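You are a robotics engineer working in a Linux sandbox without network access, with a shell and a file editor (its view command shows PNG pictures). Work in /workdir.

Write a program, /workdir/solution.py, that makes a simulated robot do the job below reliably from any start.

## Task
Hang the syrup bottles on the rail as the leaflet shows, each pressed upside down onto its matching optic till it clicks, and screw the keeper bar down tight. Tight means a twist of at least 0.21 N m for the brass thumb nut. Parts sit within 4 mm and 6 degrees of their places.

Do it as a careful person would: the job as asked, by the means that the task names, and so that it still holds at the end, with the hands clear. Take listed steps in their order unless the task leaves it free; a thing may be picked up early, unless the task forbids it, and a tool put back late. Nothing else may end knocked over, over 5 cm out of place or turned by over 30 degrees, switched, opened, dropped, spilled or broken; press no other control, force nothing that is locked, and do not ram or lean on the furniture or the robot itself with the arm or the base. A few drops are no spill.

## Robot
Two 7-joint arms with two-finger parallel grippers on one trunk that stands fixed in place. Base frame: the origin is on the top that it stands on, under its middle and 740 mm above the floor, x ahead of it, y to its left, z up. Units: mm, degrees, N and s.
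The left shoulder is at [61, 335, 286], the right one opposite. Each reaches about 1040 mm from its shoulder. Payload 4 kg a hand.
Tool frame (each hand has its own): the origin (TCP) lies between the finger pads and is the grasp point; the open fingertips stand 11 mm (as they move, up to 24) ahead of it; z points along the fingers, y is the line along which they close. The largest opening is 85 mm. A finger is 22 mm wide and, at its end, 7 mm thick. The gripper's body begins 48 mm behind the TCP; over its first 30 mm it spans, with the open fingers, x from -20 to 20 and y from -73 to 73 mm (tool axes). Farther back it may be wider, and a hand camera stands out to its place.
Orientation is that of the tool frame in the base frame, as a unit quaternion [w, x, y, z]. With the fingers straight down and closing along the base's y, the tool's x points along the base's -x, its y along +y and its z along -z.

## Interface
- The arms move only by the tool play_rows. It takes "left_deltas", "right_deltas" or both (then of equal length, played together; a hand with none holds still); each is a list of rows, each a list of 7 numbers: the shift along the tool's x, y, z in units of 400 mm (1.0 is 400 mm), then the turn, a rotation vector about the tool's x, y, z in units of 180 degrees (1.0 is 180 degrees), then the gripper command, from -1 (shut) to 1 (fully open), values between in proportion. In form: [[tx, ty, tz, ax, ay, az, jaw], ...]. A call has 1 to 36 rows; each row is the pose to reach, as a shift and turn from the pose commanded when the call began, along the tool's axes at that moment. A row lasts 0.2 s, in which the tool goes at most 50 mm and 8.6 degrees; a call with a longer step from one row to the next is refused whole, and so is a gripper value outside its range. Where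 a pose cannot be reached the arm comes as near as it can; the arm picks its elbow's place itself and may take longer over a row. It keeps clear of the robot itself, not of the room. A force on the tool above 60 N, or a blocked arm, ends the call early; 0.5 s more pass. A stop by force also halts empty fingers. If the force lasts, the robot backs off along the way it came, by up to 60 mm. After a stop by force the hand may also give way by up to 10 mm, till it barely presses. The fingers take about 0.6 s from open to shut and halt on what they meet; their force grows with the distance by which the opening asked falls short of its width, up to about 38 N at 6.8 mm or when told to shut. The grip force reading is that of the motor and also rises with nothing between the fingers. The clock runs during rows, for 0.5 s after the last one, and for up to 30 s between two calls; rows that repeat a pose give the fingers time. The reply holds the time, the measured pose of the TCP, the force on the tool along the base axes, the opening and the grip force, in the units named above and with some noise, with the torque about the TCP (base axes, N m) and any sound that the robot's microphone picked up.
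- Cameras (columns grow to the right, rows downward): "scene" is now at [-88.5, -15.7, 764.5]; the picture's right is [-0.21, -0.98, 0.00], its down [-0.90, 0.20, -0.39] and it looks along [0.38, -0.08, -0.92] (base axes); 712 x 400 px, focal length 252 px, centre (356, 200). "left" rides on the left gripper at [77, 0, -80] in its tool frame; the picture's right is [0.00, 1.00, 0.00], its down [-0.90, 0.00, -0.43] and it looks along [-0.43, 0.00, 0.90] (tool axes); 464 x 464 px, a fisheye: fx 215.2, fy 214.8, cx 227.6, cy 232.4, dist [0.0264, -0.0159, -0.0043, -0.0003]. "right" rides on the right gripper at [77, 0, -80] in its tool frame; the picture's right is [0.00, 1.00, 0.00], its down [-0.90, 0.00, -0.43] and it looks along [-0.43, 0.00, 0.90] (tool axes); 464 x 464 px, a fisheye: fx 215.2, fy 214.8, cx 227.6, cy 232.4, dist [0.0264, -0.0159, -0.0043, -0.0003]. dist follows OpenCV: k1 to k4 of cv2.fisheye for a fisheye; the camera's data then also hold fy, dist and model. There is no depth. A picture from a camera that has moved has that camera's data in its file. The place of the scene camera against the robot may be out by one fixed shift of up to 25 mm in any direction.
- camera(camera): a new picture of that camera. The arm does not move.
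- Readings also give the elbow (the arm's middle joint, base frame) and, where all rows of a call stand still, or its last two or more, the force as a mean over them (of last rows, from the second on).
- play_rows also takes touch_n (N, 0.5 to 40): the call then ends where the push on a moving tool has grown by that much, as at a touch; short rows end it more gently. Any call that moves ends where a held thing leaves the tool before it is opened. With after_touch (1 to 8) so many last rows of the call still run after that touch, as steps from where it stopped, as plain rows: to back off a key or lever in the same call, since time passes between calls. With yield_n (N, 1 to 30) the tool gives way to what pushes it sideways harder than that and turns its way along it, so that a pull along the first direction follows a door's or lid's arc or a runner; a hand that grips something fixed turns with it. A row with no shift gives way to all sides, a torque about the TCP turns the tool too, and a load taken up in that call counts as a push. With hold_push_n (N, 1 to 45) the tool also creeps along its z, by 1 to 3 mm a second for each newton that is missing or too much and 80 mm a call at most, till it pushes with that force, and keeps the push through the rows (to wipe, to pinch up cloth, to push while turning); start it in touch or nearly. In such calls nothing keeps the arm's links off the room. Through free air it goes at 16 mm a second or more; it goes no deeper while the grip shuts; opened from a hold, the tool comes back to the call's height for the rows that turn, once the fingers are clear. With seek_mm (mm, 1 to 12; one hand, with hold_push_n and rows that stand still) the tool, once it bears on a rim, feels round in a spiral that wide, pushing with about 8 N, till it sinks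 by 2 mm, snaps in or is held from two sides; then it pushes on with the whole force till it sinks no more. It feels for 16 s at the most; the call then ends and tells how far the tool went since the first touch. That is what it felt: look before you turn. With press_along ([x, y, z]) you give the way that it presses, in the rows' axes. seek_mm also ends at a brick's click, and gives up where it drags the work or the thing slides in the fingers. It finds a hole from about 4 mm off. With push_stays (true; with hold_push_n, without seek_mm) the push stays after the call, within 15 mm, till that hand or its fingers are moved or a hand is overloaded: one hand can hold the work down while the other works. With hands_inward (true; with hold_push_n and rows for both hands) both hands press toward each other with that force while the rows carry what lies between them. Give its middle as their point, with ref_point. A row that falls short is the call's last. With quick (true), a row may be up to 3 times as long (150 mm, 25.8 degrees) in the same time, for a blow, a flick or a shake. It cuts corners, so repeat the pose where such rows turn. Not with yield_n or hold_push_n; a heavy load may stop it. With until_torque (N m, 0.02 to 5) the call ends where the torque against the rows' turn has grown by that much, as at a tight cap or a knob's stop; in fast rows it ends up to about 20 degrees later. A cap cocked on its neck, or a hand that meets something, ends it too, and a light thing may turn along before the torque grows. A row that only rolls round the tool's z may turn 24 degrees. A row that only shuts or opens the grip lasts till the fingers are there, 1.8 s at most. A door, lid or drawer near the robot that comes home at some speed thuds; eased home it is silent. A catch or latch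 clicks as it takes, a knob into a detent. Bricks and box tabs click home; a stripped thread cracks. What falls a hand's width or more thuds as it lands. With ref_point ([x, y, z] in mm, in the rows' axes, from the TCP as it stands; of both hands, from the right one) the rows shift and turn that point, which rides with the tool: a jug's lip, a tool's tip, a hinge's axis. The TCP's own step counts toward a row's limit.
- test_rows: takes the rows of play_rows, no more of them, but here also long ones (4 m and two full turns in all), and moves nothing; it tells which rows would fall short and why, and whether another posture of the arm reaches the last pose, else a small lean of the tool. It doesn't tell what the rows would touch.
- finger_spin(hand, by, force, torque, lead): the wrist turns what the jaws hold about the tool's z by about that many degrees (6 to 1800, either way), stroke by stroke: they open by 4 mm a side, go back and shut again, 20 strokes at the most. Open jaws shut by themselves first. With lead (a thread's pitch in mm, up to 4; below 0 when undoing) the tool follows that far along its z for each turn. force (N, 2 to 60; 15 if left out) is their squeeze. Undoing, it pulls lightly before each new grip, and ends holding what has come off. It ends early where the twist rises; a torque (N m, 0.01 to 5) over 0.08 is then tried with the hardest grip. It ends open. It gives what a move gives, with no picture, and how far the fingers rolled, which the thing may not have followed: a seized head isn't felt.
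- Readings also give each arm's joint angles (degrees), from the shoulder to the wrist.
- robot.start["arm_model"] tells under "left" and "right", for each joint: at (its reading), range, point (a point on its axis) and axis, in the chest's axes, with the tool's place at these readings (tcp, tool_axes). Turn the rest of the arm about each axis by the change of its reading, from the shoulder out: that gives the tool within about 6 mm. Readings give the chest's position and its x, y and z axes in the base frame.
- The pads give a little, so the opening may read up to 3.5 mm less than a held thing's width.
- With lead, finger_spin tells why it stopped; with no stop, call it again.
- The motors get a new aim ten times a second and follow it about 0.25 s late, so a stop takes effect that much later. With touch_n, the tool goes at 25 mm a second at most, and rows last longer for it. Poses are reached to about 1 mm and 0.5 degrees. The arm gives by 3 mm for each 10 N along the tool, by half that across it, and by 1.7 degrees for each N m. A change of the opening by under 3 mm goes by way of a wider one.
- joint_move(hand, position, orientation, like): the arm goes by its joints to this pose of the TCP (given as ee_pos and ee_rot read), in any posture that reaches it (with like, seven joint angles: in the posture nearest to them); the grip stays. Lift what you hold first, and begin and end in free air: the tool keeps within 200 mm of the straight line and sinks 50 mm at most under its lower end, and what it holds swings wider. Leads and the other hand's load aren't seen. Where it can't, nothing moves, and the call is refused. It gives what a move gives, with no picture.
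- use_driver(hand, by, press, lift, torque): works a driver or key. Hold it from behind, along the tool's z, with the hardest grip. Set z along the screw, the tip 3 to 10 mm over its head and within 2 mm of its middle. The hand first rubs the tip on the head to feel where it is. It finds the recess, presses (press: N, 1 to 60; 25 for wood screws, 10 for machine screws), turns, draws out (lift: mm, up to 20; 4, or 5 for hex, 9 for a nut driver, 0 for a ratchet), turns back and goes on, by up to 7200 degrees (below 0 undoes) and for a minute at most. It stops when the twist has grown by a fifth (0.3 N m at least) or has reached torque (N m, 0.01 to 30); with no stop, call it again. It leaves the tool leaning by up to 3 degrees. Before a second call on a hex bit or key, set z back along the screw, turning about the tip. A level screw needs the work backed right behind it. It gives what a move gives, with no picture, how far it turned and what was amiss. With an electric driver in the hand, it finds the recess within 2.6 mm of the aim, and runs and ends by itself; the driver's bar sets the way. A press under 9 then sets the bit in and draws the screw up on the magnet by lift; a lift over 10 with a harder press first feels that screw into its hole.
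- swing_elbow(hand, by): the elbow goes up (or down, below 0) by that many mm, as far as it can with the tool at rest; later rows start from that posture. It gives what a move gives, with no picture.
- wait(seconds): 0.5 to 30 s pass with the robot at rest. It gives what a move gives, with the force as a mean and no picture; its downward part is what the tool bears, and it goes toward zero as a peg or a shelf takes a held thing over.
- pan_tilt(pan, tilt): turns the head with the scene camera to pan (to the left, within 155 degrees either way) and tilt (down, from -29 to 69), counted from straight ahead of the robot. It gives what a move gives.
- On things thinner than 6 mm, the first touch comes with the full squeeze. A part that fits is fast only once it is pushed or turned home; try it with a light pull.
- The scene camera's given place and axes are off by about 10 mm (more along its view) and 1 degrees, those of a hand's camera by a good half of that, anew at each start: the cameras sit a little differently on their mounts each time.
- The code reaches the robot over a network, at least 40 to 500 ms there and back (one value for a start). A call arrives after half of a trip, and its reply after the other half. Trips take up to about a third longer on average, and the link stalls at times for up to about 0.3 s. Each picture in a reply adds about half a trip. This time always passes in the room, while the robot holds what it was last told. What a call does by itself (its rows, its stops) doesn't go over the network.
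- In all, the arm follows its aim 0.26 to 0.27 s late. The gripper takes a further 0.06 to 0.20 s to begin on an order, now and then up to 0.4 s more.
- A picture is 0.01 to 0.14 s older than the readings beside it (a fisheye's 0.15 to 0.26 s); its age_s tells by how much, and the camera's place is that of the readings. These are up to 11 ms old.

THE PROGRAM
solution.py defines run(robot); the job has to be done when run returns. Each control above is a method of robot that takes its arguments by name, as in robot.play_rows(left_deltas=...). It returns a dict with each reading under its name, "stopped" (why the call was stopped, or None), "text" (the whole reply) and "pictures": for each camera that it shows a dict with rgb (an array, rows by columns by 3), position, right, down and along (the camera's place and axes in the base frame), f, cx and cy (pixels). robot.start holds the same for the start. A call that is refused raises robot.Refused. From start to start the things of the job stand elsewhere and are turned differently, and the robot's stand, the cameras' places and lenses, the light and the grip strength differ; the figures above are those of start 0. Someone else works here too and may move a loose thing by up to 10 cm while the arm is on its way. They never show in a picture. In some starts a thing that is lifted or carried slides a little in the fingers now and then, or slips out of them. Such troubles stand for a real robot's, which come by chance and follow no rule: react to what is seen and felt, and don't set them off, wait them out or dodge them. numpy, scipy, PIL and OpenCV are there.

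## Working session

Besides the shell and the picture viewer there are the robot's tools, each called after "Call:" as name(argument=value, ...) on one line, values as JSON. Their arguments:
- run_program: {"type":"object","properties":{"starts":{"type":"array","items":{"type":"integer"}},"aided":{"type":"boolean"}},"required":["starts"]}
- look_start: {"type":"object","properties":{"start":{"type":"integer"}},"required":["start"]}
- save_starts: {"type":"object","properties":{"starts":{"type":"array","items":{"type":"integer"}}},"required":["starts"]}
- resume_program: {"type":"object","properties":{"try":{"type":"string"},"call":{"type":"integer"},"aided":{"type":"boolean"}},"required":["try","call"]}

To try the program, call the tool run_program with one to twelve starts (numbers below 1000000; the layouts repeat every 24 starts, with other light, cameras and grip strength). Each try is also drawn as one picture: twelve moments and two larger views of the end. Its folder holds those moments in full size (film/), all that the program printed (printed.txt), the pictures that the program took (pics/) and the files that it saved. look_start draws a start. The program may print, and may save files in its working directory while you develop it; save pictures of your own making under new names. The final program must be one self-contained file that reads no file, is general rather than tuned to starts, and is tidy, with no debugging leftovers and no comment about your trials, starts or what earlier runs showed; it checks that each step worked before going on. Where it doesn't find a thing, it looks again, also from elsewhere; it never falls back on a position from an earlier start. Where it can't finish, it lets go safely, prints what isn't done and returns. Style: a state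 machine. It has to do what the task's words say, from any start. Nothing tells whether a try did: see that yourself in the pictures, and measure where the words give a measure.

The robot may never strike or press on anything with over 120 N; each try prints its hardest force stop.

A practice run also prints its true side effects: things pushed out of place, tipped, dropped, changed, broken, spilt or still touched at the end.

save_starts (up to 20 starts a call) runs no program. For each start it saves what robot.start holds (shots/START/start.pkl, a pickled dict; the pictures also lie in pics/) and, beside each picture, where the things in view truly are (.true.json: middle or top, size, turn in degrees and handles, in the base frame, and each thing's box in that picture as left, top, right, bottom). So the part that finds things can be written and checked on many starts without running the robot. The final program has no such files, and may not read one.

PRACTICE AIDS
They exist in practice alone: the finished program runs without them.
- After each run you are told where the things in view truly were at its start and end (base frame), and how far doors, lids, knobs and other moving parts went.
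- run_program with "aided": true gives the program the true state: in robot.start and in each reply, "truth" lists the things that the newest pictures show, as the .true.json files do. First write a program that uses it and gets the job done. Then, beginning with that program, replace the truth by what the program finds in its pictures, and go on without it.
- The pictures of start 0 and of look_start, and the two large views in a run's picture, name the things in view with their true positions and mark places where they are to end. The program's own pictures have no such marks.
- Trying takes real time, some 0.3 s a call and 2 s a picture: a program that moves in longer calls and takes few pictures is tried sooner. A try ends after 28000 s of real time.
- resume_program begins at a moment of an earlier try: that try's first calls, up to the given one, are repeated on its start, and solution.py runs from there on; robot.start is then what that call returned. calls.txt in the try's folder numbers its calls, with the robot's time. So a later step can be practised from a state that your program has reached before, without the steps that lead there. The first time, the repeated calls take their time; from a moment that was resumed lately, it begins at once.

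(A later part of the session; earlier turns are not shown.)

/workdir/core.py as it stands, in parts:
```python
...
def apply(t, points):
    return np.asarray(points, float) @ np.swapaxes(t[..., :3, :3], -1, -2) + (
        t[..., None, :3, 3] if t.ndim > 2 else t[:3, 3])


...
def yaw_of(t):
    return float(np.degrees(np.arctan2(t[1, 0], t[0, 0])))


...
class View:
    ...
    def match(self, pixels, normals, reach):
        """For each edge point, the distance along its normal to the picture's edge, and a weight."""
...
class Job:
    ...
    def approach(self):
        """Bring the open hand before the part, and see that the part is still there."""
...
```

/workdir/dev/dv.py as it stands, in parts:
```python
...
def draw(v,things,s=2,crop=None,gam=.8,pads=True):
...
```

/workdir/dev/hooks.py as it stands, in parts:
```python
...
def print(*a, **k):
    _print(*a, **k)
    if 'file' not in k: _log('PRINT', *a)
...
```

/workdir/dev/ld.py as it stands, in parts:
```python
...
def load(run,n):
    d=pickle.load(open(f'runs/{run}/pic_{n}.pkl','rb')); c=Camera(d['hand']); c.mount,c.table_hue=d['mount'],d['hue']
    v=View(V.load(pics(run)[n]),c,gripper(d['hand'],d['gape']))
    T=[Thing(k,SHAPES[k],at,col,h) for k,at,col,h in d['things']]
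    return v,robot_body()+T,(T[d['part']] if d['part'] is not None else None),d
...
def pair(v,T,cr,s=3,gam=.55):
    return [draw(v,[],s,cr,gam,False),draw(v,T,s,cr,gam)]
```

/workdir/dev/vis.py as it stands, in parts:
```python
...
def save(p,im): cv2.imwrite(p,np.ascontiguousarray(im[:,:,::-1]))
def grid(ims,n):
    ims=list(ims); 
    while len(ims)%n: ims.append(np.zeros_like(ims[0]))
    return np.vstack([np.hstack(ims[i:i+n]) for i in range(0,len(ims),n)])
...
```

View /workdir/v/a.png

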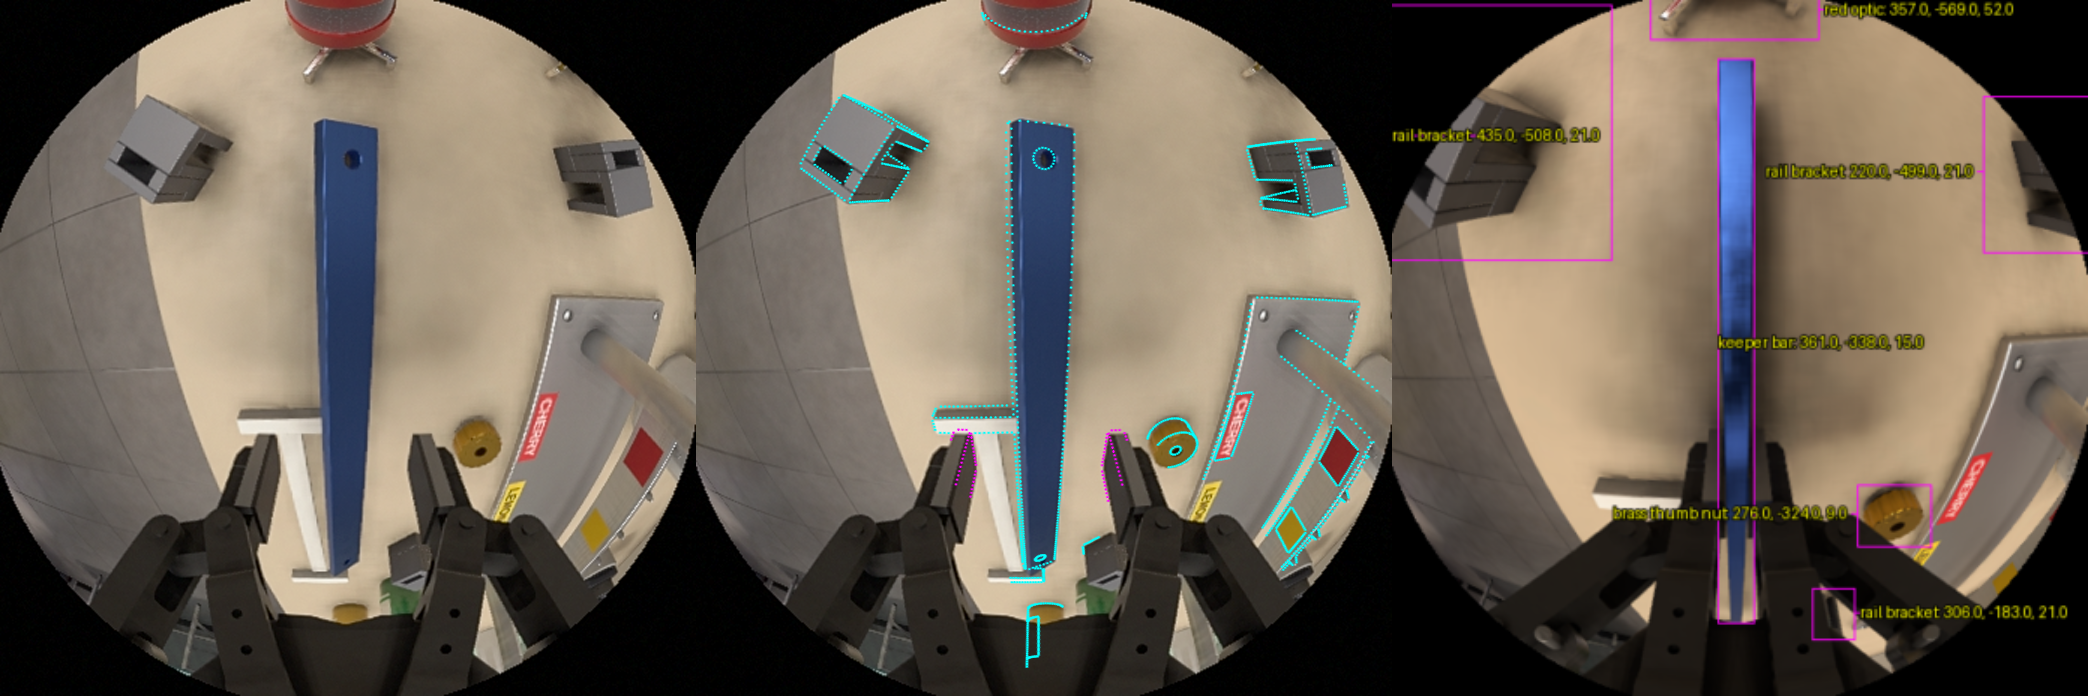

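Call:
run_program(starts=[55,53,54,56,58,59], aided=true)

```text
start 55: the program ran to its end; ended at 280 s after 118 calls; force stops 0; side effects: hang bar is still touched; picture: runs/020_start55/film.png
truly, at the start (base frame, mm): rail bracket middle [415.0, -603.0, 21.0], turned 176.0 degrees; red optic middle [130.0, -635.0, 52.0], turned -134.0 degrees; rail bracket middle [324.0, -534.0, 21.0], turned -156.0 degrees; yellow optic middle [173.0, -543.0, 52.0], turned -153.0 degrees; rail bracket middle [324.0, -271.0, 21.0], turned -3.0 degrees; green optic middle [263.0, -417.0, 52.0], turned -106.0 degrees; spacer sleeve middle [346.0, -405.0, 23.0], turned -104.0 degrees; spacer sleeve middle [325.0, -350.0, 23.0], turned 149.0 degrees; keeper bar middle [400.0, -240.0, 16.0], turned 90.0 degrees; red syrup bottle middle [284.0, 183.0, 75.0], turned -95.0 degrees; yellow syrup bottle middle [302.0, -104.0, 75.0], turned -128.0 degrees; green syrup bottle middle [145.0, -10.0, 75.0], turned -90.0 degrees; brass thumb nut middle [358.0, -2.0, 9.0], turned -77.0 degrees; brass thumb nut middle [396.0, 125.0, 9.0], turned 172.0 degrees
truly, at the end (base frame, mm): rail bracket middle [415.0, -603.0, 21.0], turned 176.0 degrees; red optic middle [130.0, -635.0, 52.0], turned -134.0 degrees; yellow optic middle [173.0, -543.0, 52.0], turned -153.0 degrees; rail bracket middle [324.0, -271.0, 21.0], turned -3.0 degrees; green optic middle [263.0, -417.0, 52.0], turned -106.0 degrees; spacer sleeve middle [200.0, -395.0, 231.0], turned -136.0 degrees; spacer sleeve middle [201.0, -85.0, 231.0], turned 114.0 degrees; keeper bar middle [197.0, -240.0, 269.0], turned 89.0 degrees; red syrup bottle middle [284.0, 183.0, 75.0], turned -95.0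 degrees; yellow syrup bottle middle [302.0, -104.0, 75.0], turned -128.0 degrees; green syrup bottle middle [145.0, -10.0, 75.0], turned -90.0 degrees; brass thumb nut middle [358.0, -2.0, 9.0], turned -77.0 degrees; brass thumb nut middle [396.0, 125.0, 9.0], turned 172.0 degrees
Setback: the bar did not go home.
Giving up: no recovery.

start 53: the program ran to its end; ended at 603 s after 209 calls; force stops 0; side effects: none; picture: runs/020_start53/film.png
truly, at the start (base frame, mm): rail bracket middle [275.0, -408.0, 21.0], turned -102.0 degrees; red optic middle [338.0, -693.0, 52.0], turned -98.0 degrees; rail bracket middle [415.0, -499.0, 21.0], turned -52.0 degrees; yellow optic middle [183.0, -585.0, 52.0], turned -44.0 degrees; rail bracket middle [213.0, -474.0, 21.0], turned 98.0 degrees; green optic middle [320.0, -519.0, 52.0], turned 175.0 degrees; spacer sleeve middle [275.0, -195.0, 23.0], turned 148.0 degrees; spacer sleeve middle [196.0, -33.0, 23.0], turned -41.0 degrees; keeper bar middle [400.0, -240.0, 16.0], turned 90.0 degrees; red syrup bottle middle [337.0, 140.0, 75.0], turned -60.0 degrees; yellow syrup bottle middle [289.0, -52.0, 75.0], turned -60.0 degrees; green syrup bottle middle [127.0, 62.0, 75.0], turned -96.0 degrees; brass thumb nut middle [449.0, -231.0, 9.0], turned 114.0 degrees; brass thumb nut middle [338.0, -262.0, 9.0], turned 17.0 degrees
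truly, at the end (base frame, mm): rail bracket middle [275.0, -408.0, 21.0], turned -102.0 degrees; red optic middle [338.0, -693.0, 52.0], turned -98.0 degrees; rail bracket middle [415.0, -499.0, 21.0], turned -52.0 degrees; yellow optic middle [183.0, -585.0, 52.0], turned -44.0 degrees; rail bracket middle [213.0, -474.0, 21.0], turned 98.0 degrees; green optic middle [320.0, -519.0, 52.0], turned 175.0 degrees; spacer sleeve middle [201.0, -395.0, 231.0], turned 118.0 degrees; spacer sleeve middle [200.0, -86.0, 231.0], turned -40.0 degrees; keeper bar middle [200.0, -241.0, 258.0], turned 90.0 degrees; red syrup bottle middle [337.0, 140.0, 75.0], turned -60.0 degrees; yellow syrup bottle middle [296.0, -55.0, 75.0], turned -61.0 degrees; green syrup bottle middle [127.0, 62.0, 75.0], turned -96.0 degrees; brass thumb nut middle [200.0, -395.0, 271.0], turned -1.0 degrees; brass thumb nut middle [235.0, -39.0, 9.0], turned 148.0 degrees; leaflet middle [-44.0, -607.0, 133.0], turned 95.0 degrees
Done.

start 54: the program ran to its end; ended at 230 s after 111 calls; force stops 0; side effects: hang bar is still touched; picture: runs/020_start54/film.png
truly, at the start (base frame, mm): rail bracket middle [292.0, -302.0, 21.0], turned 173.0 degrees; red optic middle [229.0, -672.0, 52.0], turned 178.0 degrees; rail bracket middle [379.0, -472.0, 21.0], turned -52.0 degrees; yellow optic middle [253.0, -580.0, 52.0], turned -94.0 degrees; rail bracket middle [233.0, 45.0, 21.0], turned 151.0 degrees; green optic middle [300.0, -456.0, 52.0], turned 34.0 degrees; spacer sleeve middle [259.0, -134.0, 23.0], turned -39.0 degrees; spacer sleeve middle [330.0, -380.0, 23.0], turned -95.0 degrees; keeper bar middle [417.0, -247.0, 16.0], turned 88.0 degrees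; red syrup bottle middle [321.0, 130.0, 75.0], turned -74.0 degrees; yellow syrup bottle middle [382.0, -16.0, 75.0], turned -68.0 degrees; green syrup bottle middle [165.0, 43.0, 75.0], turned -86.0 degrees; brass thumb nut middle [248.0, 125.0, 9.0], turned 74.0 degrees; brass thumb nut middle [313.0, -184.0, 9.0], turned 113.0 degrees
truly, at the end (base frame, mm): rail bracket middle [292.0, -302.0, 21.0], turned 173.0 degrees; red optic middle [229.0, -672.0, 52.0], turned 178.0 degrees; rail bracket middle [379.0, -472.0, 21.0], turned -52.0 degrees; yellow optic middle [253.0, -580.0, 52.0], turned -94.0 degrees; rail bracket middle [233.0, 45.0, 21.0], turned 151.0 degrees; green optic middle [300.0, -456.0, 52.0], turned 34.0 degrees; spacer sleeve middle [201.0, -396.0, 231.0], turned -38.0 degrees; spacer sleeve middle [201.0, -85.0, 231.0], turned -36.0 degrees; keeper bar middle [204.0, -250.0, 280.0], turned 91.0 degrees; red syrup bottle middle [321.0, 130.0, 75.0], turned -74.0 degrees; yellow syrup bottle middle [382.0, -16.0, 75.0], turned -68.0 degrees; green syrup bottle middle [165.0, 43.0, 75.0], turned -86.0 degrees; brass thumb nut middle [248.0, 125.0, 9.0], turned 74.0 degrees; brass thumb nut middle [313.0, -184.0, 9.0], turned 113.0 degrees
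Setback: the bar did not go home.
Giving up: no recovery.

start 56: the program ran to its end; ended at 664 s after 224 calls; force stops 0; side effects: none; picture: runs/020_start56/film.png
truly, at the start (base frame, mm): rail bracket middle [348.0, -641.0, 21.0], turned 30.0 degrees; red optic middle [413.0, -474.0, 52.0], turned 89.0 degrees; rail bracket middle [280.0, -315.0, 21.0], turned -160.0 degrees; yellow optic middle [213.0, -571.0, 52.0], turned -169.0 degrees; rail bracket middle [307.0, -217.0, 21.0], turned 100.0 degrees; green optic middle [324.0, -483.0, 52.0], turned 55.0 degrees; spacer sleeve middle [284.0, 77.0, 23.0], turned -171.0 degrees; spacer sleeve middle [325.0, -388.0, 23.0], turned 37.0 degrees; keeper bar middle [424.0, -239.0, 16.0], turned 92.0 degrees; red syrup bottle middle [262.0, 180.0, 75.0], turned -57.0 degrees; yellow syrup bottle middle [414.0, -1.0, 75.0], turned -90.0 degrees; green syrup bottle middle [156.0, 5.0, 75.0], turned -113.0 degrees; brass thumb nut middle [323.0, -66.0, 9.0], turned 39.0 degrees; brass thumb nut middle [307.0, -130.0, 9.0], turned -90.0 degrees
truly, at the end (base frame, mm): rail bracket middle [348.0, -641.0, 21.0], turned 30.0 degrees; red optic middle [413.0, -474.0, 52.0], turned 89.0 degrees; rail bracket middle [280.0, -315.0, 21.0], turned -160.0 degrees; yellow optic middle [213.0, -571.0, 52.0], turned -169.0 degrees; rail bracket middle [307.0, -217.0, 21.0], turned 100.0 degrees; green optic middle [324.0, -483.0, 52.0], turned 55.0 degrees; spacer sleeve middle [200.0, -85.0, 231.0], turned -171.0 degrees; spacer sleeve middle [200.0, -395.0, 231.0], turned -23.0 degrees; keeper bar middle [201.0, -240.0, 258.0], turned 90.0 degrees; red syrup bottle middle [262.0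, 180.0, 75.0], turned -57.0 degrees; yellow syrup bottle middle [414.0, -1.0, 75.0], turned -90.0 degrees; green syrup bottle middle [156.0, 5.0, 75.0], turned -113.0 degrees; brass thumb nut middle [-190.0, -148.0, 9.0], turned 15.0 degrees; brass thumb nut middle [200.0, -395.0, 271.0], turned -120.0 degrees; leaflet middle [-7.0, -632.0, 133.0], turned 108.0 degrees
Done.

start 58: the program ran to its end; ended at 812 s after 212 calls; force stops 0; side effects: none; picture: runs/020_start58/film.png
truly, at the start (base frame, mm): rail bracket middle [303.0, -581.0, 21.0], turned -47.0 degrees; red optic middle [108.0, -530.0, 52.0], turned 24.0 degrees; rail bracket middle [334.0, -185.0, 21.0], turned -59.0 degrees; yellow optic middle [334.0, -503.0, 52.0], turned 83.0 degrees; rail bracket middle [420.0, -535.0, 21.0], turned 126.0 degrees; green optic middle [314.0, -278.0, 52.0], turned 72.0 degrees; spacer sleeve middle [292.0, -112.0, 23.0], turned 64.0 degrees; spacer sleeve middle [297.0, 21.0, 23.0], turned 49.0 degrees; keeper bar middle [419.0, -269.0, 16.0], turned 88.0 degrees; red syrup bottle middle [319.0, 152.0, 75.0], turned -107.0 degrees; yellow syrup bottle middle [334.0, -47.0, 75.0], turned -70.0 degrees; green syrup bottle middle [127.0, 13.0, 75.0], turned -76.0 degrees; brass thumb nut middle [104.0, 105.0, 9.0], turned 21.0 degrees; brass thumb nut middle [221.0, 105.0, 9.0], turned 2.0 degrees
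truly, at the end (base frame, mm): rail bracket middle [303.0, -581.0, 21.0], turned -47.0 degrees; red optic middle [108.0, -530.0, 52.0], turned 24.0 degrees; rail bracket middle [334.0, -185.0, 21.0], turned -59.0 degrees; yellow optic middle [334.0, -503.0, 52.0], turned 83.0 degrees; rail bracket middle [420.0, -535.0, 21.0], turned 126.0 degrees; green optic middle [314.0, -278.0, 52.0], turned 72.0 degrees; spacer sleeve middle [200.0, -85.0, 231.0], turned 33.0 degrees; spacer sleeve middle [201.0, -395.0, 231.0], turned -131.0 degrees; keeper bar middle [201.0, -241.0, 258.0], turned 90.0 degrees; red syrup bottle middle [319.0, 152.0, 75.0], turned -107.0 degrees; yellow syrup bottle middle [334.0, -47.0, 75.0], turned -70.0 degrees; green syrup bottle middle [127.0, 13.0, 75.0], turned -76.0 degrees; brass thumb nut middle [200.0, -395.0, 271.0], turned -77.0 degrees; brass thumb nut middle [200.0, -85.0, 271.0], turned -28.0 degrees; leaflet middle [-112.0, -620.0, 133.0], turned 91.0 degrees
Done.

start 59: the program ran to its end; ended at 1039 s after 405 calls; force stops 0; side effects: hang bar is still touched; picture: runs/020_start59/film.png
truly, at the start (base frame, mm): rail bracket middle [413.0, -573.0, 21.0], turned -145.0 degrees; red optic middle [201.0, -549.0, 52.0], turned 32.0 degrees; rail bracket middle [298.0, -314.0, 21.0], turned -53.0 degrees; yellow optic middle [317.0, -454.0, 52.0], turned 3.0 degrees; rail bracket middle [297.0, -222.0, 21.0], turned 90.0 degrees; green optic middle [287.0, -576.0, 52.0], turned -77.0 degrees; spacer sleeve middle [146.0, 164.0, 23.0], turned -144.0 degrees; spacer sleeve middle [345.0, 5.0, 23.0], turned 21.0 degrees; keeper bar middle [399.0, -271.0, 16.0], turned 90.0 degrees;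 red syrup bottle middle [380.0, 140.0, 75.0], turned -98.0 degrees; yellow syrup bottle middle [285.0, -2.0, 75.0], turned -88.0 degrees; green syrup bottle middle [100.0, 60.0, 75.0], turned -108.0 degrees; brass thumb nut middle [415.0, -28.0, 9.0], turned 73.0 degrees; brass thumb nut middle [304.0, -141.0, 9.0], turned -115.0 degrees
truly, at the end (base frame, mm): rail bracket middle [413.0, -573.0, 21.0], turned -145.0 degrees; red optic middle [201.0, -549.0, 52.0], turned 32.0 degrees; rail bracket middle [298.0, -314.0, 21.0], turned -53.0 degrees; yellow optic middle [317.0, -454.0, 52.0], turned 3.0 degrees; rail bracket middle [297.0, -222.0, 21.0], turned 90.0 degrees; green optic middle [287.0, -576.0, 52.0], turned -77.0 degrees; spacer sleeve middle [201.0, -395.0, 231.0], turned -174.0 degrees; spacer sleeve middle [200.0, -85.0, 231.0], turned 80.0 degrees; keeper bar middle [197.0, -240.0, 269.0], turned 91.0 degrees; red syrup bottle middle [380.0, 140.0, 75.0], turned -98.0 degrees; yellow syrup bottle middle [285.0, -2.0, 75.0], turned -88.0 degrees; green syrup bottle middle [100.0, 60.0, 75.0], turned -108.0 degrees; brass thumb nut middle [415.0, -28.0, 9.0], turned 73.0 degrees; brass thumb nut middle [304.0, -141.0, 9.0], turned -115.0 degrees
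The sleeve is not where it was.
The sleeve is not where it was.
The sleeve is not where it was.
The sleeve is not where it was.
The sleeve is not where it was.
The sleeve is not where it was.
The sleeve is not where it was.
The sleeve is not where it was.
The sleeve is not where it was.
The sleeve is not where it was.
The sleeve is not where it was.
The sleeve is not where it was.
The sleeve is not where it was.
The sleeve is not where it was.
The sleeve is not where it was.
The sleeve is not where it was.
The sleeve is not where it was.
The sleeve is not where it was.
The sleeve is not where it was.
The sleeve is not where it was.
The sleeve is not where it was.
The sleeve is not where it was.
The sleeve is not where it was.
The sleeve is not where it was.
The sleeve is not where it was.
The sleeve is not where it was.
The sleeve is not where it was.
The sleeve is not where it was.
The sleeve is not where it was.
The sleeve is not where it was.
The sleeve is not where it was.
The sleeve is not where it was.
Setback: the bar did not go home.
Giving up: no recovery.
```

```bash
cd /workdir; for r in 020_start58 020_start53; do echo == $r; awk '/^approach.* nut /{f=1} f' runs/$r/log.txt | sed 's/  */ /g' | grep -v "find_\|^carry\|^release\|^grasp\|^inspect\|^align\|^insert\|follow_held\|home_in" | sed 's/left_joint angles.*//; s/right_joint angles.*//' | cut -c1-620 | head -$([ $r = 020_start58 ] && echo 24 || echo 0); done; grep -h "'by'" runs/020_start58/log.txt | head -1 | cut -c600-1800
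```

```text
== 020_start58
approach #122 t=293 cpu=49 wall=45:18 nut right right nut [23.3 30. ] z [ 0. -0. -10.]
 #128 pic right ([104.0, 105.0, 9.0], 21.0, 0, [0.0, 18.0])
 follow_part nut 0.77 change [ 0.1 -0.2 -0. 0. -0. -0. ]
 #130 play_rows {'touch_n': 5} pos [104.1 104.9 25.7] F [0.6 0.9 0.3] w 52.2 | None | 
 #137 pic right ([201.0, -395.0, 307.0], -54.0, 1, [298.0, 316.0])
 sight: move [ -1.3 -1.9 -36.8] [ 0.6 -0.4 -0. ] seat off [-0. -0.5 -0.4 0.3 0.1 0.1] in hand [-1.3 0. -0.5 -0.2 0.3 0.1] home [ 199.9 -396.8 286.6] bias [0.7 0.4 0.8]
 #140 pic right ([200.0, -396.0, 292.0], -54.0, 0, [283.0, 301.0])
 sight: move [ 0. 0.5 -21. ] [ 0.1 -0. -0.1] seat off [-1.1 -0.5 0. 0.2 -0.1 0.1] in hand [-1.7 0.4 -0.4 -0.2 0.3 0. ] home [ 200.2 -395.8 287.5] bias [0.5 0.2 0.4]
 #147 play_rows {'touch_n': 4} pos [ 200.2 -395.1 294.8] F [0.4 1.3 1.2] w 30.4 | stopped in row 4 (right hand): TOUCH | 
 #149 pic right ([200.0, -395.0, 278.0], -54.0, 0, [269.0, 288.0])
 #150 play_rows {'hold_push_n': 6} pos [ 200.2 -395.1 294.8] F [-1.1 -0.7 5.9] w 30.4 | None | 
 #152 pic right ([200.0, -395.0, 278.0], -54.0, 0, [269.0, 288.0])
screw #152 t=343 cpu=51 wall=46:17
 #153 {'hand': 'right', 'by': 1800, 'lead': 1.25, 'torque': 0.3} time: 414.0 / right_ee_pos: [200.4, -394.8, 291.2] / right_ee_rot: [0.0, 0.866, 0.5, 0.004] / right_ft_force: [0.3, 0.6, 0.6] / right_mean force: [0.23, 0.1, -0.44] / right_wrist_torque: [0.0, -0.02, 0.01] / right_gripper_width: 46.5 / right_finger_force: 0.1 / 
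 #155 pic right ([200.0, -395.0, 275.0], 96.0, 0, [266.0, 284.0])
 #156 {'hand': 'right', 'by': 1800, 'lead': 1.25, 'torque': 0.3} time: 477.7 / right_ee_pos: [200.0, -395.5, 287.6] / right_ee_rot: [0.005, 0.866, 0.5, 0.001] / right_ft_force: [-0.1, -0.1, -0.4] / right_mean force: [-0.04, 0.19, 0.19] / right_wrist_torque: [0.02, 0.01, -0.02] / right_gripper_width: 45.9 / right_finger_force: 0.0 / 
 #158 pic right ([200.0, -395.0, 273.0], 96.0, 0, [264.0, 282.0])
 #159 {'hand': 'right', 'by': 1800, 'lead': 1.25, 'torque': 0.3} time: 536.0 / right_ee_pos: [200.2, -395.1, 285.3] / right_ee_rot: [0.006, 0.448, 0.894, -0.004] / right_ft_force: [-0.2, 1.0, -0.3] / right_mean force: [-0.08, 0.15, 0.11] / right_wrist_torque: [0.0, -0.04, -0.01] / right_gripper_width: 45.9 / right_finger_force: 0.1 / 
 #161 pic right ([200.0, -395.0, 271.0], -77.0, 0, [262.0, 280.0])
 #165 pic right ([200.0, -395.0, 271.0], -77.0, 0, [262.0, 280.0])
 seated off [ 1.5 1. -3.3 0.5 0.6 0.1]
choose #165 t=542 cpu=51 wall=49:44
approach #165 t=542 cpu=54 wall=49:46 nut right left nut [23.3 30. ] z [ 0. -0. -10.]
 #172 pic right ([221.0, 105.0, 9.0], 2.0, 0, [0.0, 18.0])
== 020_start53
```

```bash
cd /workdir && cat > lgn <<'E'
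#!/bin/sh
# lgn RUN KIND : the log from the first leg of this kind on
awk "/^approach.* $2 /{f=1} f" runs/$1/log.txt | sed 's/  */ /g; s/\[ /[/g; s/play_rows //; s/| None |//; s/stopped in row //; s/; the commanded pose is now the measured one//; s/it sank and bears again, or is held from two sides/SANK/; s/the [a-z]* tool went since the first touch:/went/' | grep -v "find_\|^carry\|^release\|^grasp\|^inspect\|^align\|^insert\|follow_held\|home_in\|^choose" | python3 -c "
import sys,re
for l in sys.stdin:
    l=l.rstrip()
    if \"'by'\" in l:
        P=l.split(' / '); l=P[0][:5]+' spin '+' / '.join(p for p in P[1:] if not re.match('(left|right)_(ee_rot|ft_f|mean f|finger_f|joint|elbow|wrist)',p))
    print(re.sub(r' bias .*','',l)[:${3:-420}])"
E
chmod +x lgn; ./lgn 020_start58 nut 700| grep spin; echo; ./lgn 020_start53 nut | grep -v sight; echo;  ./lgn 020_start56 nut | grep -v sight
```

```text
 #153 spin right_ee_pos: [200.4, -394.8, 291.2] / right_gripper_width: 46.5 / fingers rolled: 930.0 / strokes: 6 {'stopped': None, 'time': 414.0, 'fingers rolled': 930.0, 'strokes': 6}
 #156 spin right_ee_pos: [200.0, -395.5, 287.6] / right_gripper_width: 45.9 / fingers rolled: 720.0 / strokes: 5 {'stopped': None, 'time': 477.7, 'fingers rolled': 720.0, 'strokes': 5}
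 #159 spin right_ee_pos: [200.2, -395.1, 285.3] / right_gripper_width: 45.9 / fingers rolled: 501.0 / strokes: 5 / stopped: the twist at the wrist rose to the torque asked for {'stopped': 'the twist at the wrist rose to the torque asked for', 'time': 536.0, 'fingers rolled': 501.0, 'strokes': 5}
 #197 spin right_ee_pos: [201.5, -85.6, 289.8] / right_gripper_width: 45.6 / fingers rolled: 900.0 / strokes: 6 {'stopped': None, 'time': 655.1, 'fingers rolled': 900.0, 'strokes': 6}
 #200 spin right_ee_pos: [200.3, -84.9, 286.8] / right_gripper_width: 45.6 / fingers rolled: 720.0 / strokes: 5 {'stopped': None, 'time': 718.0, 'fingers rolled': 720.0, 'strokes': 5}
 #203 spin right_ee_pos: [200.4, -85.1, 285.3] / right_gripper_width: 45.6 / fingers rolled: 502.0 / strokes: 8 / stopped: the twist at the wrist rose to the torque asked for {'stopped': 'the twist at the wrist rose to the torque asked for', 'time': 797.2, 'fingers rolled': 502.0, 'strokes': 8}

approach #125 t=266 cpu=48 wall=44:34 nut right right nut [23.3 29.8] z [-0. -0. -10.]
 #130 pic right ([449.0, -231.0, 9.0], 114.0, 0, [0.0, 18.0])
 follow_part nut 0.68 change [-0.1 0.4 -0. -0. -0. -0. ]
 #132 {'touch_n': 5} pos [447.5 -231.6 25.5] F [-0.9 0.5 -0.2] w 52.5
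 #138 pic right ([201.0, -398.0, 307.0], 23.0, 1, [297.0, 316.0])
 #141 pic right ([200.0, -396.0, 293.0], 24.0, 0, [284.0, 303.0])
 #146 {'touch_n': 4} pos [200.2 -393.9 294.9] F [-0.7 0.1 1.2] w 30.3 | 5 (right hand): TOUCH |
 #148 pic right ([200.0, -395.0, 278.0], 19.0, 0, [269.0, 288.0])
 #149 {'hold_push_n': 6} pos [200.2 -393.9 294.9] F [-1. 0.5 5.9] w 30.3
 #151 pic right ([200.0, -395.0, 278.0], 19.0, 0, [269.0, 288.0])
screw #151 t=308 cpu=51 wall=45:32
 #152 spin right_ee_pos: [200.1, -394.8, 291.6] / right_gripper_width: 46.9 / fingers rolled: 930.0 / strokes: 6 {'stopped': None, 'time': 377.2, 'fingers rolled': 930.0, 'strokes': 6}
 #154 pic right ([200.0, -395.0, 275.0], 169.0, 0, [266.0, 284.0])
 #155 spin right_ee_pos: [200.5, -394.9, 287.9] / right_gripper_width: 46.9 / fingers rolled: 720.0 / strokes: 5 {'stopped': None, 'time': 440.4, 'fingers rolled': 720.0, 'strokes': 5}
 #157 pic right ([200.0, -395.0, 273.0], 169.0, 0, [264.0, 282.0])
 #158 spin right_ee_pos: [200.5, -394.8, 285.9] / right_gripper_width: 45.5 / fingers rolled: 528.0 / strokes: 5 / stopped: the twist at the wrist rose to the torque asked for {'stopped': 'the twist at the wrist rose to the torque asked for', 'time': 498.8, 'fingers rolled': 528.0, 'strokes': 5}
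 #160 pic right ([200.0, -395.0, 271.0], -1.0, 0, [262.0, 280.0])
 #164 pic right ([200.0, -395.0, 271.0], -1.0, 0, [262.0, 280.0])
 seated off [0. 0.2 -1.4 2.1 0.7 0.1]
approach #164 t=505 cpu=54 wall=48:48 nut left left nut [17.9 30. ] z [-0. -0. -10.]
 #175 pic left ([338.0, -262.0, 9.0], 17.0, 0, [0.0, 18.0])
 follow_part nut 0.70 change [-1.3 -0.4 -0. 0. -0. -0. ]
 #177 {'touch_n': 5} pos [336.1 -262.1 25.9] F [0.3 0.4 0. ] w 51.1
 #184 pic left ([200.0, -87.0, 306.0], -72.0, 1, [297.0, 316.0])
 #187 pic left ([199.0, -87.0, 293.0], -73.0, 0, [284.0, 303.0])
 #194 {'touch_n': 4} pos [197.3 -86.5 302.3] F [-0.4 0.2 0.7] w 32.1 | 3 (left hand): TOUCH |
 #196 pic left ([198.0, -88.0, 285.0], -72.0, 1, [276.0, 294.0])
 #197 {'hold_push_n': 6} pos [197.3 -86.6 302.2] F [-0.4 1.6 5.9] w 32.1
 #199 pic left ([198.0, -88.0, 285.0], -72.0, 1, [276.0, 294.0])
screw #199 t=565 cpu=56 wall=49:42
 #200 spin left_ee_pos: [196.8, -84.8, 299.9] / left_gripper_width: 0.0 / heard: thud / fingers rolled: 150.0 / strokes: 2 / stopped: the grip shut on nothing {'stopped': 'the grip shut on nothing', 'time': 587.5, 'heard': 'thud', 'fingers rolled': 150.0, 'strokes': 2}
 #202 pic left ([235.0, -39.0, 9.0], 148.0, 0, [0.0, 18.0])
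 #206 pic left ([200.0, -395.0, 271.0], -1.0, 0, [262.0, 280.0])
 seated off [0. -4.5 0.8 1.1 -0.6 0. ]
finish #206 t=594 cpu=56 wall=50:04
PRINT Done.

approach #132 t=298 cpu=51 wall=45:11 nut left left nut [23.3 26.4] z [-0. -0. -10.]
 #140 pic left ([323.0, -66.0, 9.0], 39.0, 0, [0.0, 18.0])
 follow_part nut 0.83 change [0.1 1. -0. -0. 0. -0. ]
 #142 {'touch_n': 5} pos [324.3 -64.2 26.5] F [-0.6 0. -0.4] w 51.5
 #148 pic left ([200.0, -87.0, 305.0], 99.0, 1, [296.0, 315.0])
 #151 pic left ([197.0, -87.0, 293.0], 98.0, 0, [284.0, 303.0])
 #158 {'touch_n': 4} pos [197.1 -84.6 302.5] F [0.2 -0.3 1. ] w 31.4 | 3 (left hand): TOUCH |
 #160 pic left ([197.0, -86.0, 285.0], 98.0, 1, [276.0, 294.0])
 #161 {'hold_push_n': 6} pos [197.1 -84.7 302.4] F [-0.1 0.6 5. ] w 31.4
 #163 pic left ([197.0, -87.0, 285.0], 98.0, 1, [276.0, 294.0])
screw #163 t=360 cpu=53 wall=46:21
 #164 spin left_ee_pos: [195.5, -84.3, 299.7] / left_gripper_width: 0.0 / heard: thud / fingers rolled: 150.0 / strokes: 2 / stopped: the grip shut on nothing {'stopped': 'the grip shut on nothing', 'time': 383.6, 'heard': 'thud', 'fingers rolled': 150.0, 'strokes': 2}
 #166 pic left ([307.0, -130.0, 9.0], -90.0, 0, [0.0, 18.0])
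 #170 pic left ([307.0, -130.0, 9.0], -90.0, 0, [0.0, 18.0])
 seated off [-0.6 3.7 -0.1 -0.8 -0.8 0. ]
approach #170 t=390 cpu=56 wall=46:48 nut right right nut [23.3 30. ] z [-0. -0. -10.]
 #179 pic right ([307.0, -130.0, 9.0], -90.0, 0, [0.0, 18.0])
 follow_part nut 0.83 change [1.2 0.5 -0. -0. -0. -0. ]
 #181 {'touch_n': 5} pos [305.6 -129. 24.8] F [0.3 -0.1 -0.1] w 52.3
 refused joint_move it found no way there; nothing moved
 refused joint_move it found no way there; nothing moved
 #190 pic right ([201.0, -396.0, 308.0], -105.0, 1, [298.0, 317.0])
 #193 pic right ([200.0, -397.0, 293.0], -105.0, 1, [284.0, 302.0])
 #200 {'touch_n': 4} pos [201.2 -395.9 299.3] F [-0.4 -0.4 0.5] w 32.0 | 3 (right hand): TOUCH |
 #202 pic right ([201.0, -396.0, 284.0], -104.0, 1, [275.0, 293.0])
 #203 {'hold_push_n': 6} pos [200.5 -394.7 293.5] F [1.5 4.6 -2.3] w 31.5
 #205 pic right ([200.0, -395.0, 278.0], -103.0, 0, [269.0, 288.0])
screw #205 t=456 cpu=58 wall=48:03
 #206 spin right_ee_pos: [199.9, -394.9, 289.8] / right_gripper_width: 47.9 / fingers rolled: 930.0 / strokes: 6 {'stopped': None, 'time': 524.6, 'fingers rolled': 930.0, 'strokes': 6}
 #208 pic right ([200.0, -395.0, 275.0], 60.0, 0, [266.0, 284.0])
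 #209 spin right_ee_pos: [200.1, -395.1, 287.1] / right_gripper_width: 45.6 / fingers rolled: 720.0 / strokes: 5 {'stopped': None, 'time': 588.4, 'fingers rolled': 720.0, 'strokes': 5}
 #211 pic right ([200.0, -395.0, 273.0], 60.0, 0, [264.0, 282.0])
 #212 spin right_ee_pos: [200.3, -395.3, 285.5] / right_gripper_width: 45.6 / fingers rolled: 500.0 / strokes: 5 / stopped: the twist at the wrist rose to the torque asked for {'stopped': 'the twist at the wrist rose to the torque asked for', 'time': 645.5, 'fingers rolled': 500.0, 'strokes': 5}
 #214 pic right ([200.0, -395.0, 271.0], -120.0, 0, [262.0, 280.0])
 #218 pic right ([200.0, -395.0, 271.0], -120.0, 0, [262.0, 280.0])
 seated off [-0.1 2. 0.3 3. 0.6 0.1]
finish #218 t=652 cpu=58 wall=50:56
PRINT Done.
```

```bash
cd /workdir && for s in 55 54 59 53 56 58; do echo == $s; ./lgn 020_start$s bar 300 | awk '/^approach.* nut /{exit} 1' | grep -v "^approach\|touch_n': 5"; done; export OMP_NUM_THREADS=1; python - <<'E'
import pickle,glob,numpy as np
from core import *
for r in sorted(glob.glob('runs/02[0]*')+glob.glob('runs/019*')):
    f=sorted(glob.glob(r+'/state_*.pkl'),key=lambda f:int(f.split('_')[-1][:-4]))[0]
    d=pickle.load(open(f,'rb')); at=d['things'][0][1]
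    print(r,at[:2,3].round(1),round(yaw_of(at),2),apply(at,[(21,-155,0),(21,155,0)])[:,:2].round(1).tolist())
E
```

```text
== 55
 #98 pic right ([400.0, -240.0, 16.0], 90.0, 0, [12.0, 20.0])
 follow_part bar 0.81 change [-1.4 0.2 0.1 -0.5 1.7 -0. ]
 #107 pic right ([200.0, -240.0, 302.0], 90.0, 0, [298.0, 306.0])
 sight: move [-0.2 -1.4 -43.7] [-4.1 0.6 0.2] seat off [0.9 -0.3 -0. -0. 0. 0.1] in hand [1.4 1.7 0.6 4.2 -0.7 -0.2] home [200.1 -241.5 278. ]
 #110 pic right ([203.0, -242.0, 288.0], 90.0, 4, [281.0, 294.0])
 sight: move [-5.1 -0.1 -28.9] [-0.5 -0.1 0.1] seat off [-2.6 -1.6 0.1 -0.1 -0.6 0.1] in hand [1.4 1.7 0.5 4.2 -0.7 -0.2] home [196.6 -242.7 278.2]
 #117 {'touch_n': 4} pos [196.8 -244. 299.6] F [0.1 0.1 -2.3] w 29.9 | 3 (right hand): TOUCH |
 #118 {'hold_push_n': 12, 'seek_mm': 4} pos [195.8 -239.6 288.8] F [0.7 0.8 -1.8] w 29.9 | 8 (right hand): SANK | went [-1.0, 3.8, -10.6]
PRINT Setback: the bar did not go home.
recover #118 t=280 cpu=45 wall=45:14
PRINT Giving up: no recovery.
== 54
 #92 pic right ([417.0, -247.0, 16.0], 88.0, 0, [12.0, 20.0])
 follow_part bar 0.70 change [0.1 0.8 0. -0.1 -2.3 0. ]
 #101 pic right ([201.0, -240.0, 301.0], 90.0, 0, [297.0, 306.0])
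 sight: move [0.5 -9. -39.8] [-0.9 -0.7 -0.3] seat off [0.7 -0.3 -0. -0. -0. 0. ] in hand [8.2 0.3 4.1 0.9 0.4 0.2] home [201.1 -249.2 281.9]
 #104 pic right ([201.0, -249.0, 291.0], 90.0, 1, [285.0, 298.0])
 sight: move [0.8 -0.4 -29.8] [0. 0.2 -0.1] seat off [1.6 -0.6 -0.1 -0. 0.1 0. ] in hand [8.2 0.4 4.1 0.8 0.4 0.2] home [201.9 -249.5 281.8]
 #110 {'touch_n': 4} pos [201.3 -249.5 300.4] F [-0.3 -1.5 -1.3] w 30.3 | 4 (right hand): TOUCH |
 #111 {'hold_push_n': 12, 'seek_mm': 4} pos [203.4 -250.1 299.6] F [-0.3 1.3 6.9] w 30.3  went [0.8, -0.5, -0.5]
PRINT Setback: the bar did not go home.
recover #111 t=230 cpu=52 wall=44:11
PRINT Giving up: no recovery.
== 59
 #385 pic right ([399.0, -271.0, 16.0], 90.0, 0, [12.0, 20.0])
 follow_part bar 0.79 change [-1.2 2.3 0.4 -0.7 -0.8 -0.1]
 #394 pic right ([200.0, -242.0, 302.0], 90.0, 1, [298.0, 307.0])
 sight: move [-3.4 -1.1 -42.6] [-2.9 0.1 0.5] seat off [-2.9 -0.6 0.1 -0.1 -0.5 -0.1] in hand [0.3 1. 0.4 2.8 -0.3 -0.2] home [196.6 -241.4 278.5]
 #397 pic right ([197.0, -244.0, 290.0], 90.0, 3, [285.0, 295.0])
 sight: move [0.7 0.4 -30.2] [-0.5 0.2 -0.1] seat off [-2.5 -1.1 0.2 -0.1 -0.5 -0.1] in hand [0.2 0.9 0.3 2.8 -0.3 -0.1] home [197.1 -242.2 278.2]
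 #404 {'touch_n': 4} pos [196.7 -241.9 298.9] F [0.7 0. -2.4] w 29.8 | 3 (right hand): TOUCH |
 #405 {'hold_push_n': 12, 'seek_mm': 4} pos [196.4 -240. 288.1] F [0.8 -0.5 -1.1] w 29.8 | 8 (right hand): SANK | went [-0.6, 1.9, -10.6]
PRINT Setback: the bar did not go home.
recover #405 t=1039 cpu=371 wall=59:22
PRINT Giving up: no recovery.
== 53
 #101 pic right ([400.0, -240.0, 16.0], 90.0, 0, [12.0, 20.0])
 follow_part bar 0.82 change [-0.3 0.8 -0.5 -0.5 0.5 -0.1]
 #110 pic right ([200.0, -240.0, 303.0], 90.0, 0, [299.0, 308.0])
 sight: move [-1. -1.7 -44.2] [-4.9 0.2 -0.2] seat off [0.9 -0.2 -0. -0. -0.1 0.1] in hand [1.2 1.9 -0.4 4.7 -0.3 0.2] home [199.3 -198.3 277.2]
 #113 pic right ([201.0, -242.0, 289.0], 90.0, 5, [283.0, 295.0])
 sight: move [-3.5 -0.3 -27.8] [-0.1 -1. -0.2] seat off [-1.8 -0.8 0.2 -0. -0.5 0.1] in hand [0.9 1.8 1.4 4.8 0.8 0.2] home [196.3 -198.7 279.2]
 #120 {'touch_n': 4} pos [196.7 -199.1 298.1] F [0.8 -1.2 -2.9] w 29.9 | 4 (right hand): TOUCH |
 #121 {'hold_push_n': 12, 'seek_mm': 4} pos [198.4 -196.7 276.5] F [0.4 0.4 -1.3] w 29.9 | 8 (right hand): SANK | went [1.5, 2.0, -21.4]
 #125 pic right ([200.0, -241.0, 258.0], 90.0, 0, [254.0, 262.0])
 seated off [-0.2 0.3 -0.5 -0.5 0.8 -0. ]
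== 56
 #108 pic right ([424.0, -239.0, 16.0], 92.0, 0, [12.0, 20.0])
 follow_part bar 0.82 change [-0.4 1.7 0. -0.3 -3.9 -0. ]
 #117 pic right ([200.0, -241.0, 304.0], 90.0, 0, [299.0, 308.0])
 sight: move [-0.2 -1.2 -44.9] [1.8 0.6 0.2] seat off [-0. 0. -0. -0. 0. -0.] in hand [1.2 -0.7 -0.8 -1.9 -0.6 -0.1] home [200.3 -241.5 276.8]
 #120 pic right ([200.0, -242.0, 289.0], 90.0, 2, [282.0, 295.0])
 sight: move [0.1 0.4 -30.1] [0.2 -0.2 -0.1] seat off [-0. 0. -0. -0. 0. -0.] in hand [1.1 -0.7 -0.8 -1.9 -0.5 -0.1] home [200.4 -241.6 276.8]
 #127 {'touch_n': 4} pos [201. -241.4 298.2] F [0. 0.4 -2. ] w 30.1 | 3 (right hand): TOUCH |
 #128 {'hold_push_n': 12, 'seek_mm': 4} pos [201.6 -240.5 276.2] F [-0.6 0.5 -2.5] w 30.1 | 8 (right hand): SANK | went [0.4, 1.0, -21.8]
 #132 pic right ([201.0, -240.0, 258.0], 90.0, 0, [254.0, 262.0])
 seated off [1.3 -3.4 2.3 1.5 -1.3 -0.1]
== 58
 #101 pic right ([419.0, -269.0, 16.0], 88.0, 0, [12.0, 20.0])
 follow_part bar 0.81 change [-0.6 0.8 0.3 -0.2 1.2 -0.1]
 #109 pic right ([201.0, -240.0, 303.0], 90.0, 0, [299.0, 308.0])
 sight: move [-4.4 -0.6 -44.3] [-4.6 0.2 -0.1] seat off [-1.7 0.3 0. -0. -0.5 0. ] in hand [0.5 1.7 -0.4 4.2 -0.1 -0. ] home [196.6 -240.2 277.1]
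 #112 pic right ([198.0, -241.0, 289.0], 90.0, 4, [284.0, 295.0])
 sight: move [-0.8 -0.5 -30.1] [-0.4 -0.1 -0.1] seat off [-2. -0.6 0.1 -0.1 -0.6 -0. ] in hand [0.5 1.7 -0.2 4.2 -0.1 -0. ] home [196.3 -241.2 277.3]
 #117 {'touch_n': 4} pos [197.7 -240.6 294.1] F [0.2 2.3 -2.8] w 29.7 | 4 (right hand): TOUCH |
 #118 {'hold_push_n': 12, 'seek_mm': 4} pos [200.3 -239.7 275.8] F [-18. -1.5 10.8] w 29.7  went [1.9, 0.8, -1.0]
 #122 pic right ([201.0, -241.0, 258.0], 90.0, 0, [254.0, 262.0])
 seated off [1. -0.5 -0.7 -0. 0. 0.1]
runs/019_start55 [ 179.9 -240.4] -0.09 [[200.6, -395.4], [201.1, -85.4]]
runs/019_start57 [ 179.9 -240.1] 0.03 [[201.0, -395.0], [200.8, -85.0]]
runs/020_start53 [ 179.2 -240.4] 0.05 [[200.3, -395.4], [200.1, -85.4]]
runs/020_start54 [ 179.7 -240.2] 0.02 [[200.8, -395.2], [200.7, -85.2]]
runs/020_start55 [ 179.8 -240.4] -0.06 [[200.7, -395.4], [201.0, -85.4]]
runs/020_start56 [ 179.4 -240.2] 0.12 [[200.7, -395.2], [200.1, -85.2]]
runs/020_start58 [ 180. -240.] 0.08 [[201.2, -395.0], [200.8, -85.0]]
runs/020_start59 [ 178.7 -240.6] -0.02 [[199.7, -395.6], [199.8, -85.6]]
```

```bash
cd /workdir && export OMP_NUM_THREADS=1 OPENBLAS_NUM_THREADS=1 && cat > dev/q5.py <<'E'
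from dev.ld import *
import sys
ims=[]
for a in sys.argv[2:]:
    r,n=a.split(':'); v,T,p,d=load(glob.glob(f'runs/{r}')[0][5:],int(n))
    ims+=pair(v,T,(0,0,464,464),1,.7) if sys.argv[1]=='p' else [draw(v,T,1,None,.7)]
V.save('v/a.png',V.grid(ims,min(4,len(ims))))
E
python -m dev.q5 p 020*53:110 020*54:101 020*54:92 020*53:184
```

```text
(no output)
```

View /workdir/v/a.png

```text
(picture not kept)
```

```bash
cd /workdir && grep -v "^choose\|^search" runs/020_start59/log.txt | sed -n '8,60p' | cut -c1-170 | sed 's/  */ /g' | tail -32
```

```text
approach #42 t=108 cpu=44 wall=41:00 sleeve right right sleeve [27. 27.] z [-2.6 0. -9.7]
 #46 pic right ([146.0, 164.0, 23.0], -144.0, 0, [0.0, 45.0])
 follow_part sleeve 0.43 change [ 0.6 0.5 0. -0. 0. 0. ]
PRINT The sleeve is not where it was.
 find_part sleeve 0.43 [145.1 164.5 22.5]
 #50 pic right ([146.0, 164.0, 23.0], -144.0, 0, [0.0, 45.0])
 find_part sleeve 0.54 [144.5 164.3 22.5]
approach #50 t=129 cpu=53 wall=41:30 sleeve right right sleeve [27. 27.] z [-2.6 0. -9.7]
 #54 pic right ([146.0, 164.0, 23.0], -144.0, 0, [0.0, 45.0])
 follow_part sleeve 0.43 change [ 0.4 0. 0. -0. 0. 0. ]
PRINT The sleeve is not where it was.
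 find_part sleeve 0.43 [145. 164.4 22.5]
 #58 pic right ([146.0, 164.0, 23.0], -144.0, 0, [0.0, 45.0])
 find_part sleeve 0.55 [144.6 164.2 22.5]
approach #58 t=150 cpu=63 wall=42:01 sleeve right right sleeve [27. 27.] z [-2.6 0. -9.7]
 #62 pic right ([146.0, 164.0, 23.0], -144.0, 0, [0.0, 45.0])
 follow_part sleeve 0.44 change [ 0.2 0.1 0. -0. 0. 0. ]
PRINT The sleeve is not where it was.
 find_part sleeve 0.44 [144.8 164.3 22.5]
 #66 pic right ([146.0, 164.0, 23.0], -144.0, 0, [0.0, 45.0])
 find_part sleeve 0.55 [144.6 164.1 22.5]
approach #66 t=173 cpu=72 wall=42:31 sleeve right right sleeve [27. 27.] z [-2.6 0. -9.7]
 #70 pic right ([146.0, 164.0, 23.0], -144.0, 0, [0.0, 45.0])
 follow_part sleeve 0.42 change [ 0.5 0.2 0. 0. 0. -0. ]
PRINT The sleeve is not where it was.
 find_part sleeve 0.42 [145.2 164.4 22.5]
 #74 pic right ([146.0, 164.0, 23.0], -144.0, 0, [0.0, 45.0])
 find_part sleeve 0.53 [144.8 164.2 22.5]
approach #74 t=195 cpu=81 wall=42:59 sleeve right right sleeve [27. 27.] z [-2.6 0. -9.7]
 #78 pic right ([146.0, 164.0, 23.0], -144.0, 0, [0.0, 45.0])
 follow_part sleeve 0.43 change [0.2 0.1 0. 0. 0. 0. ]
PRINT The sleeve is not where it was.
```

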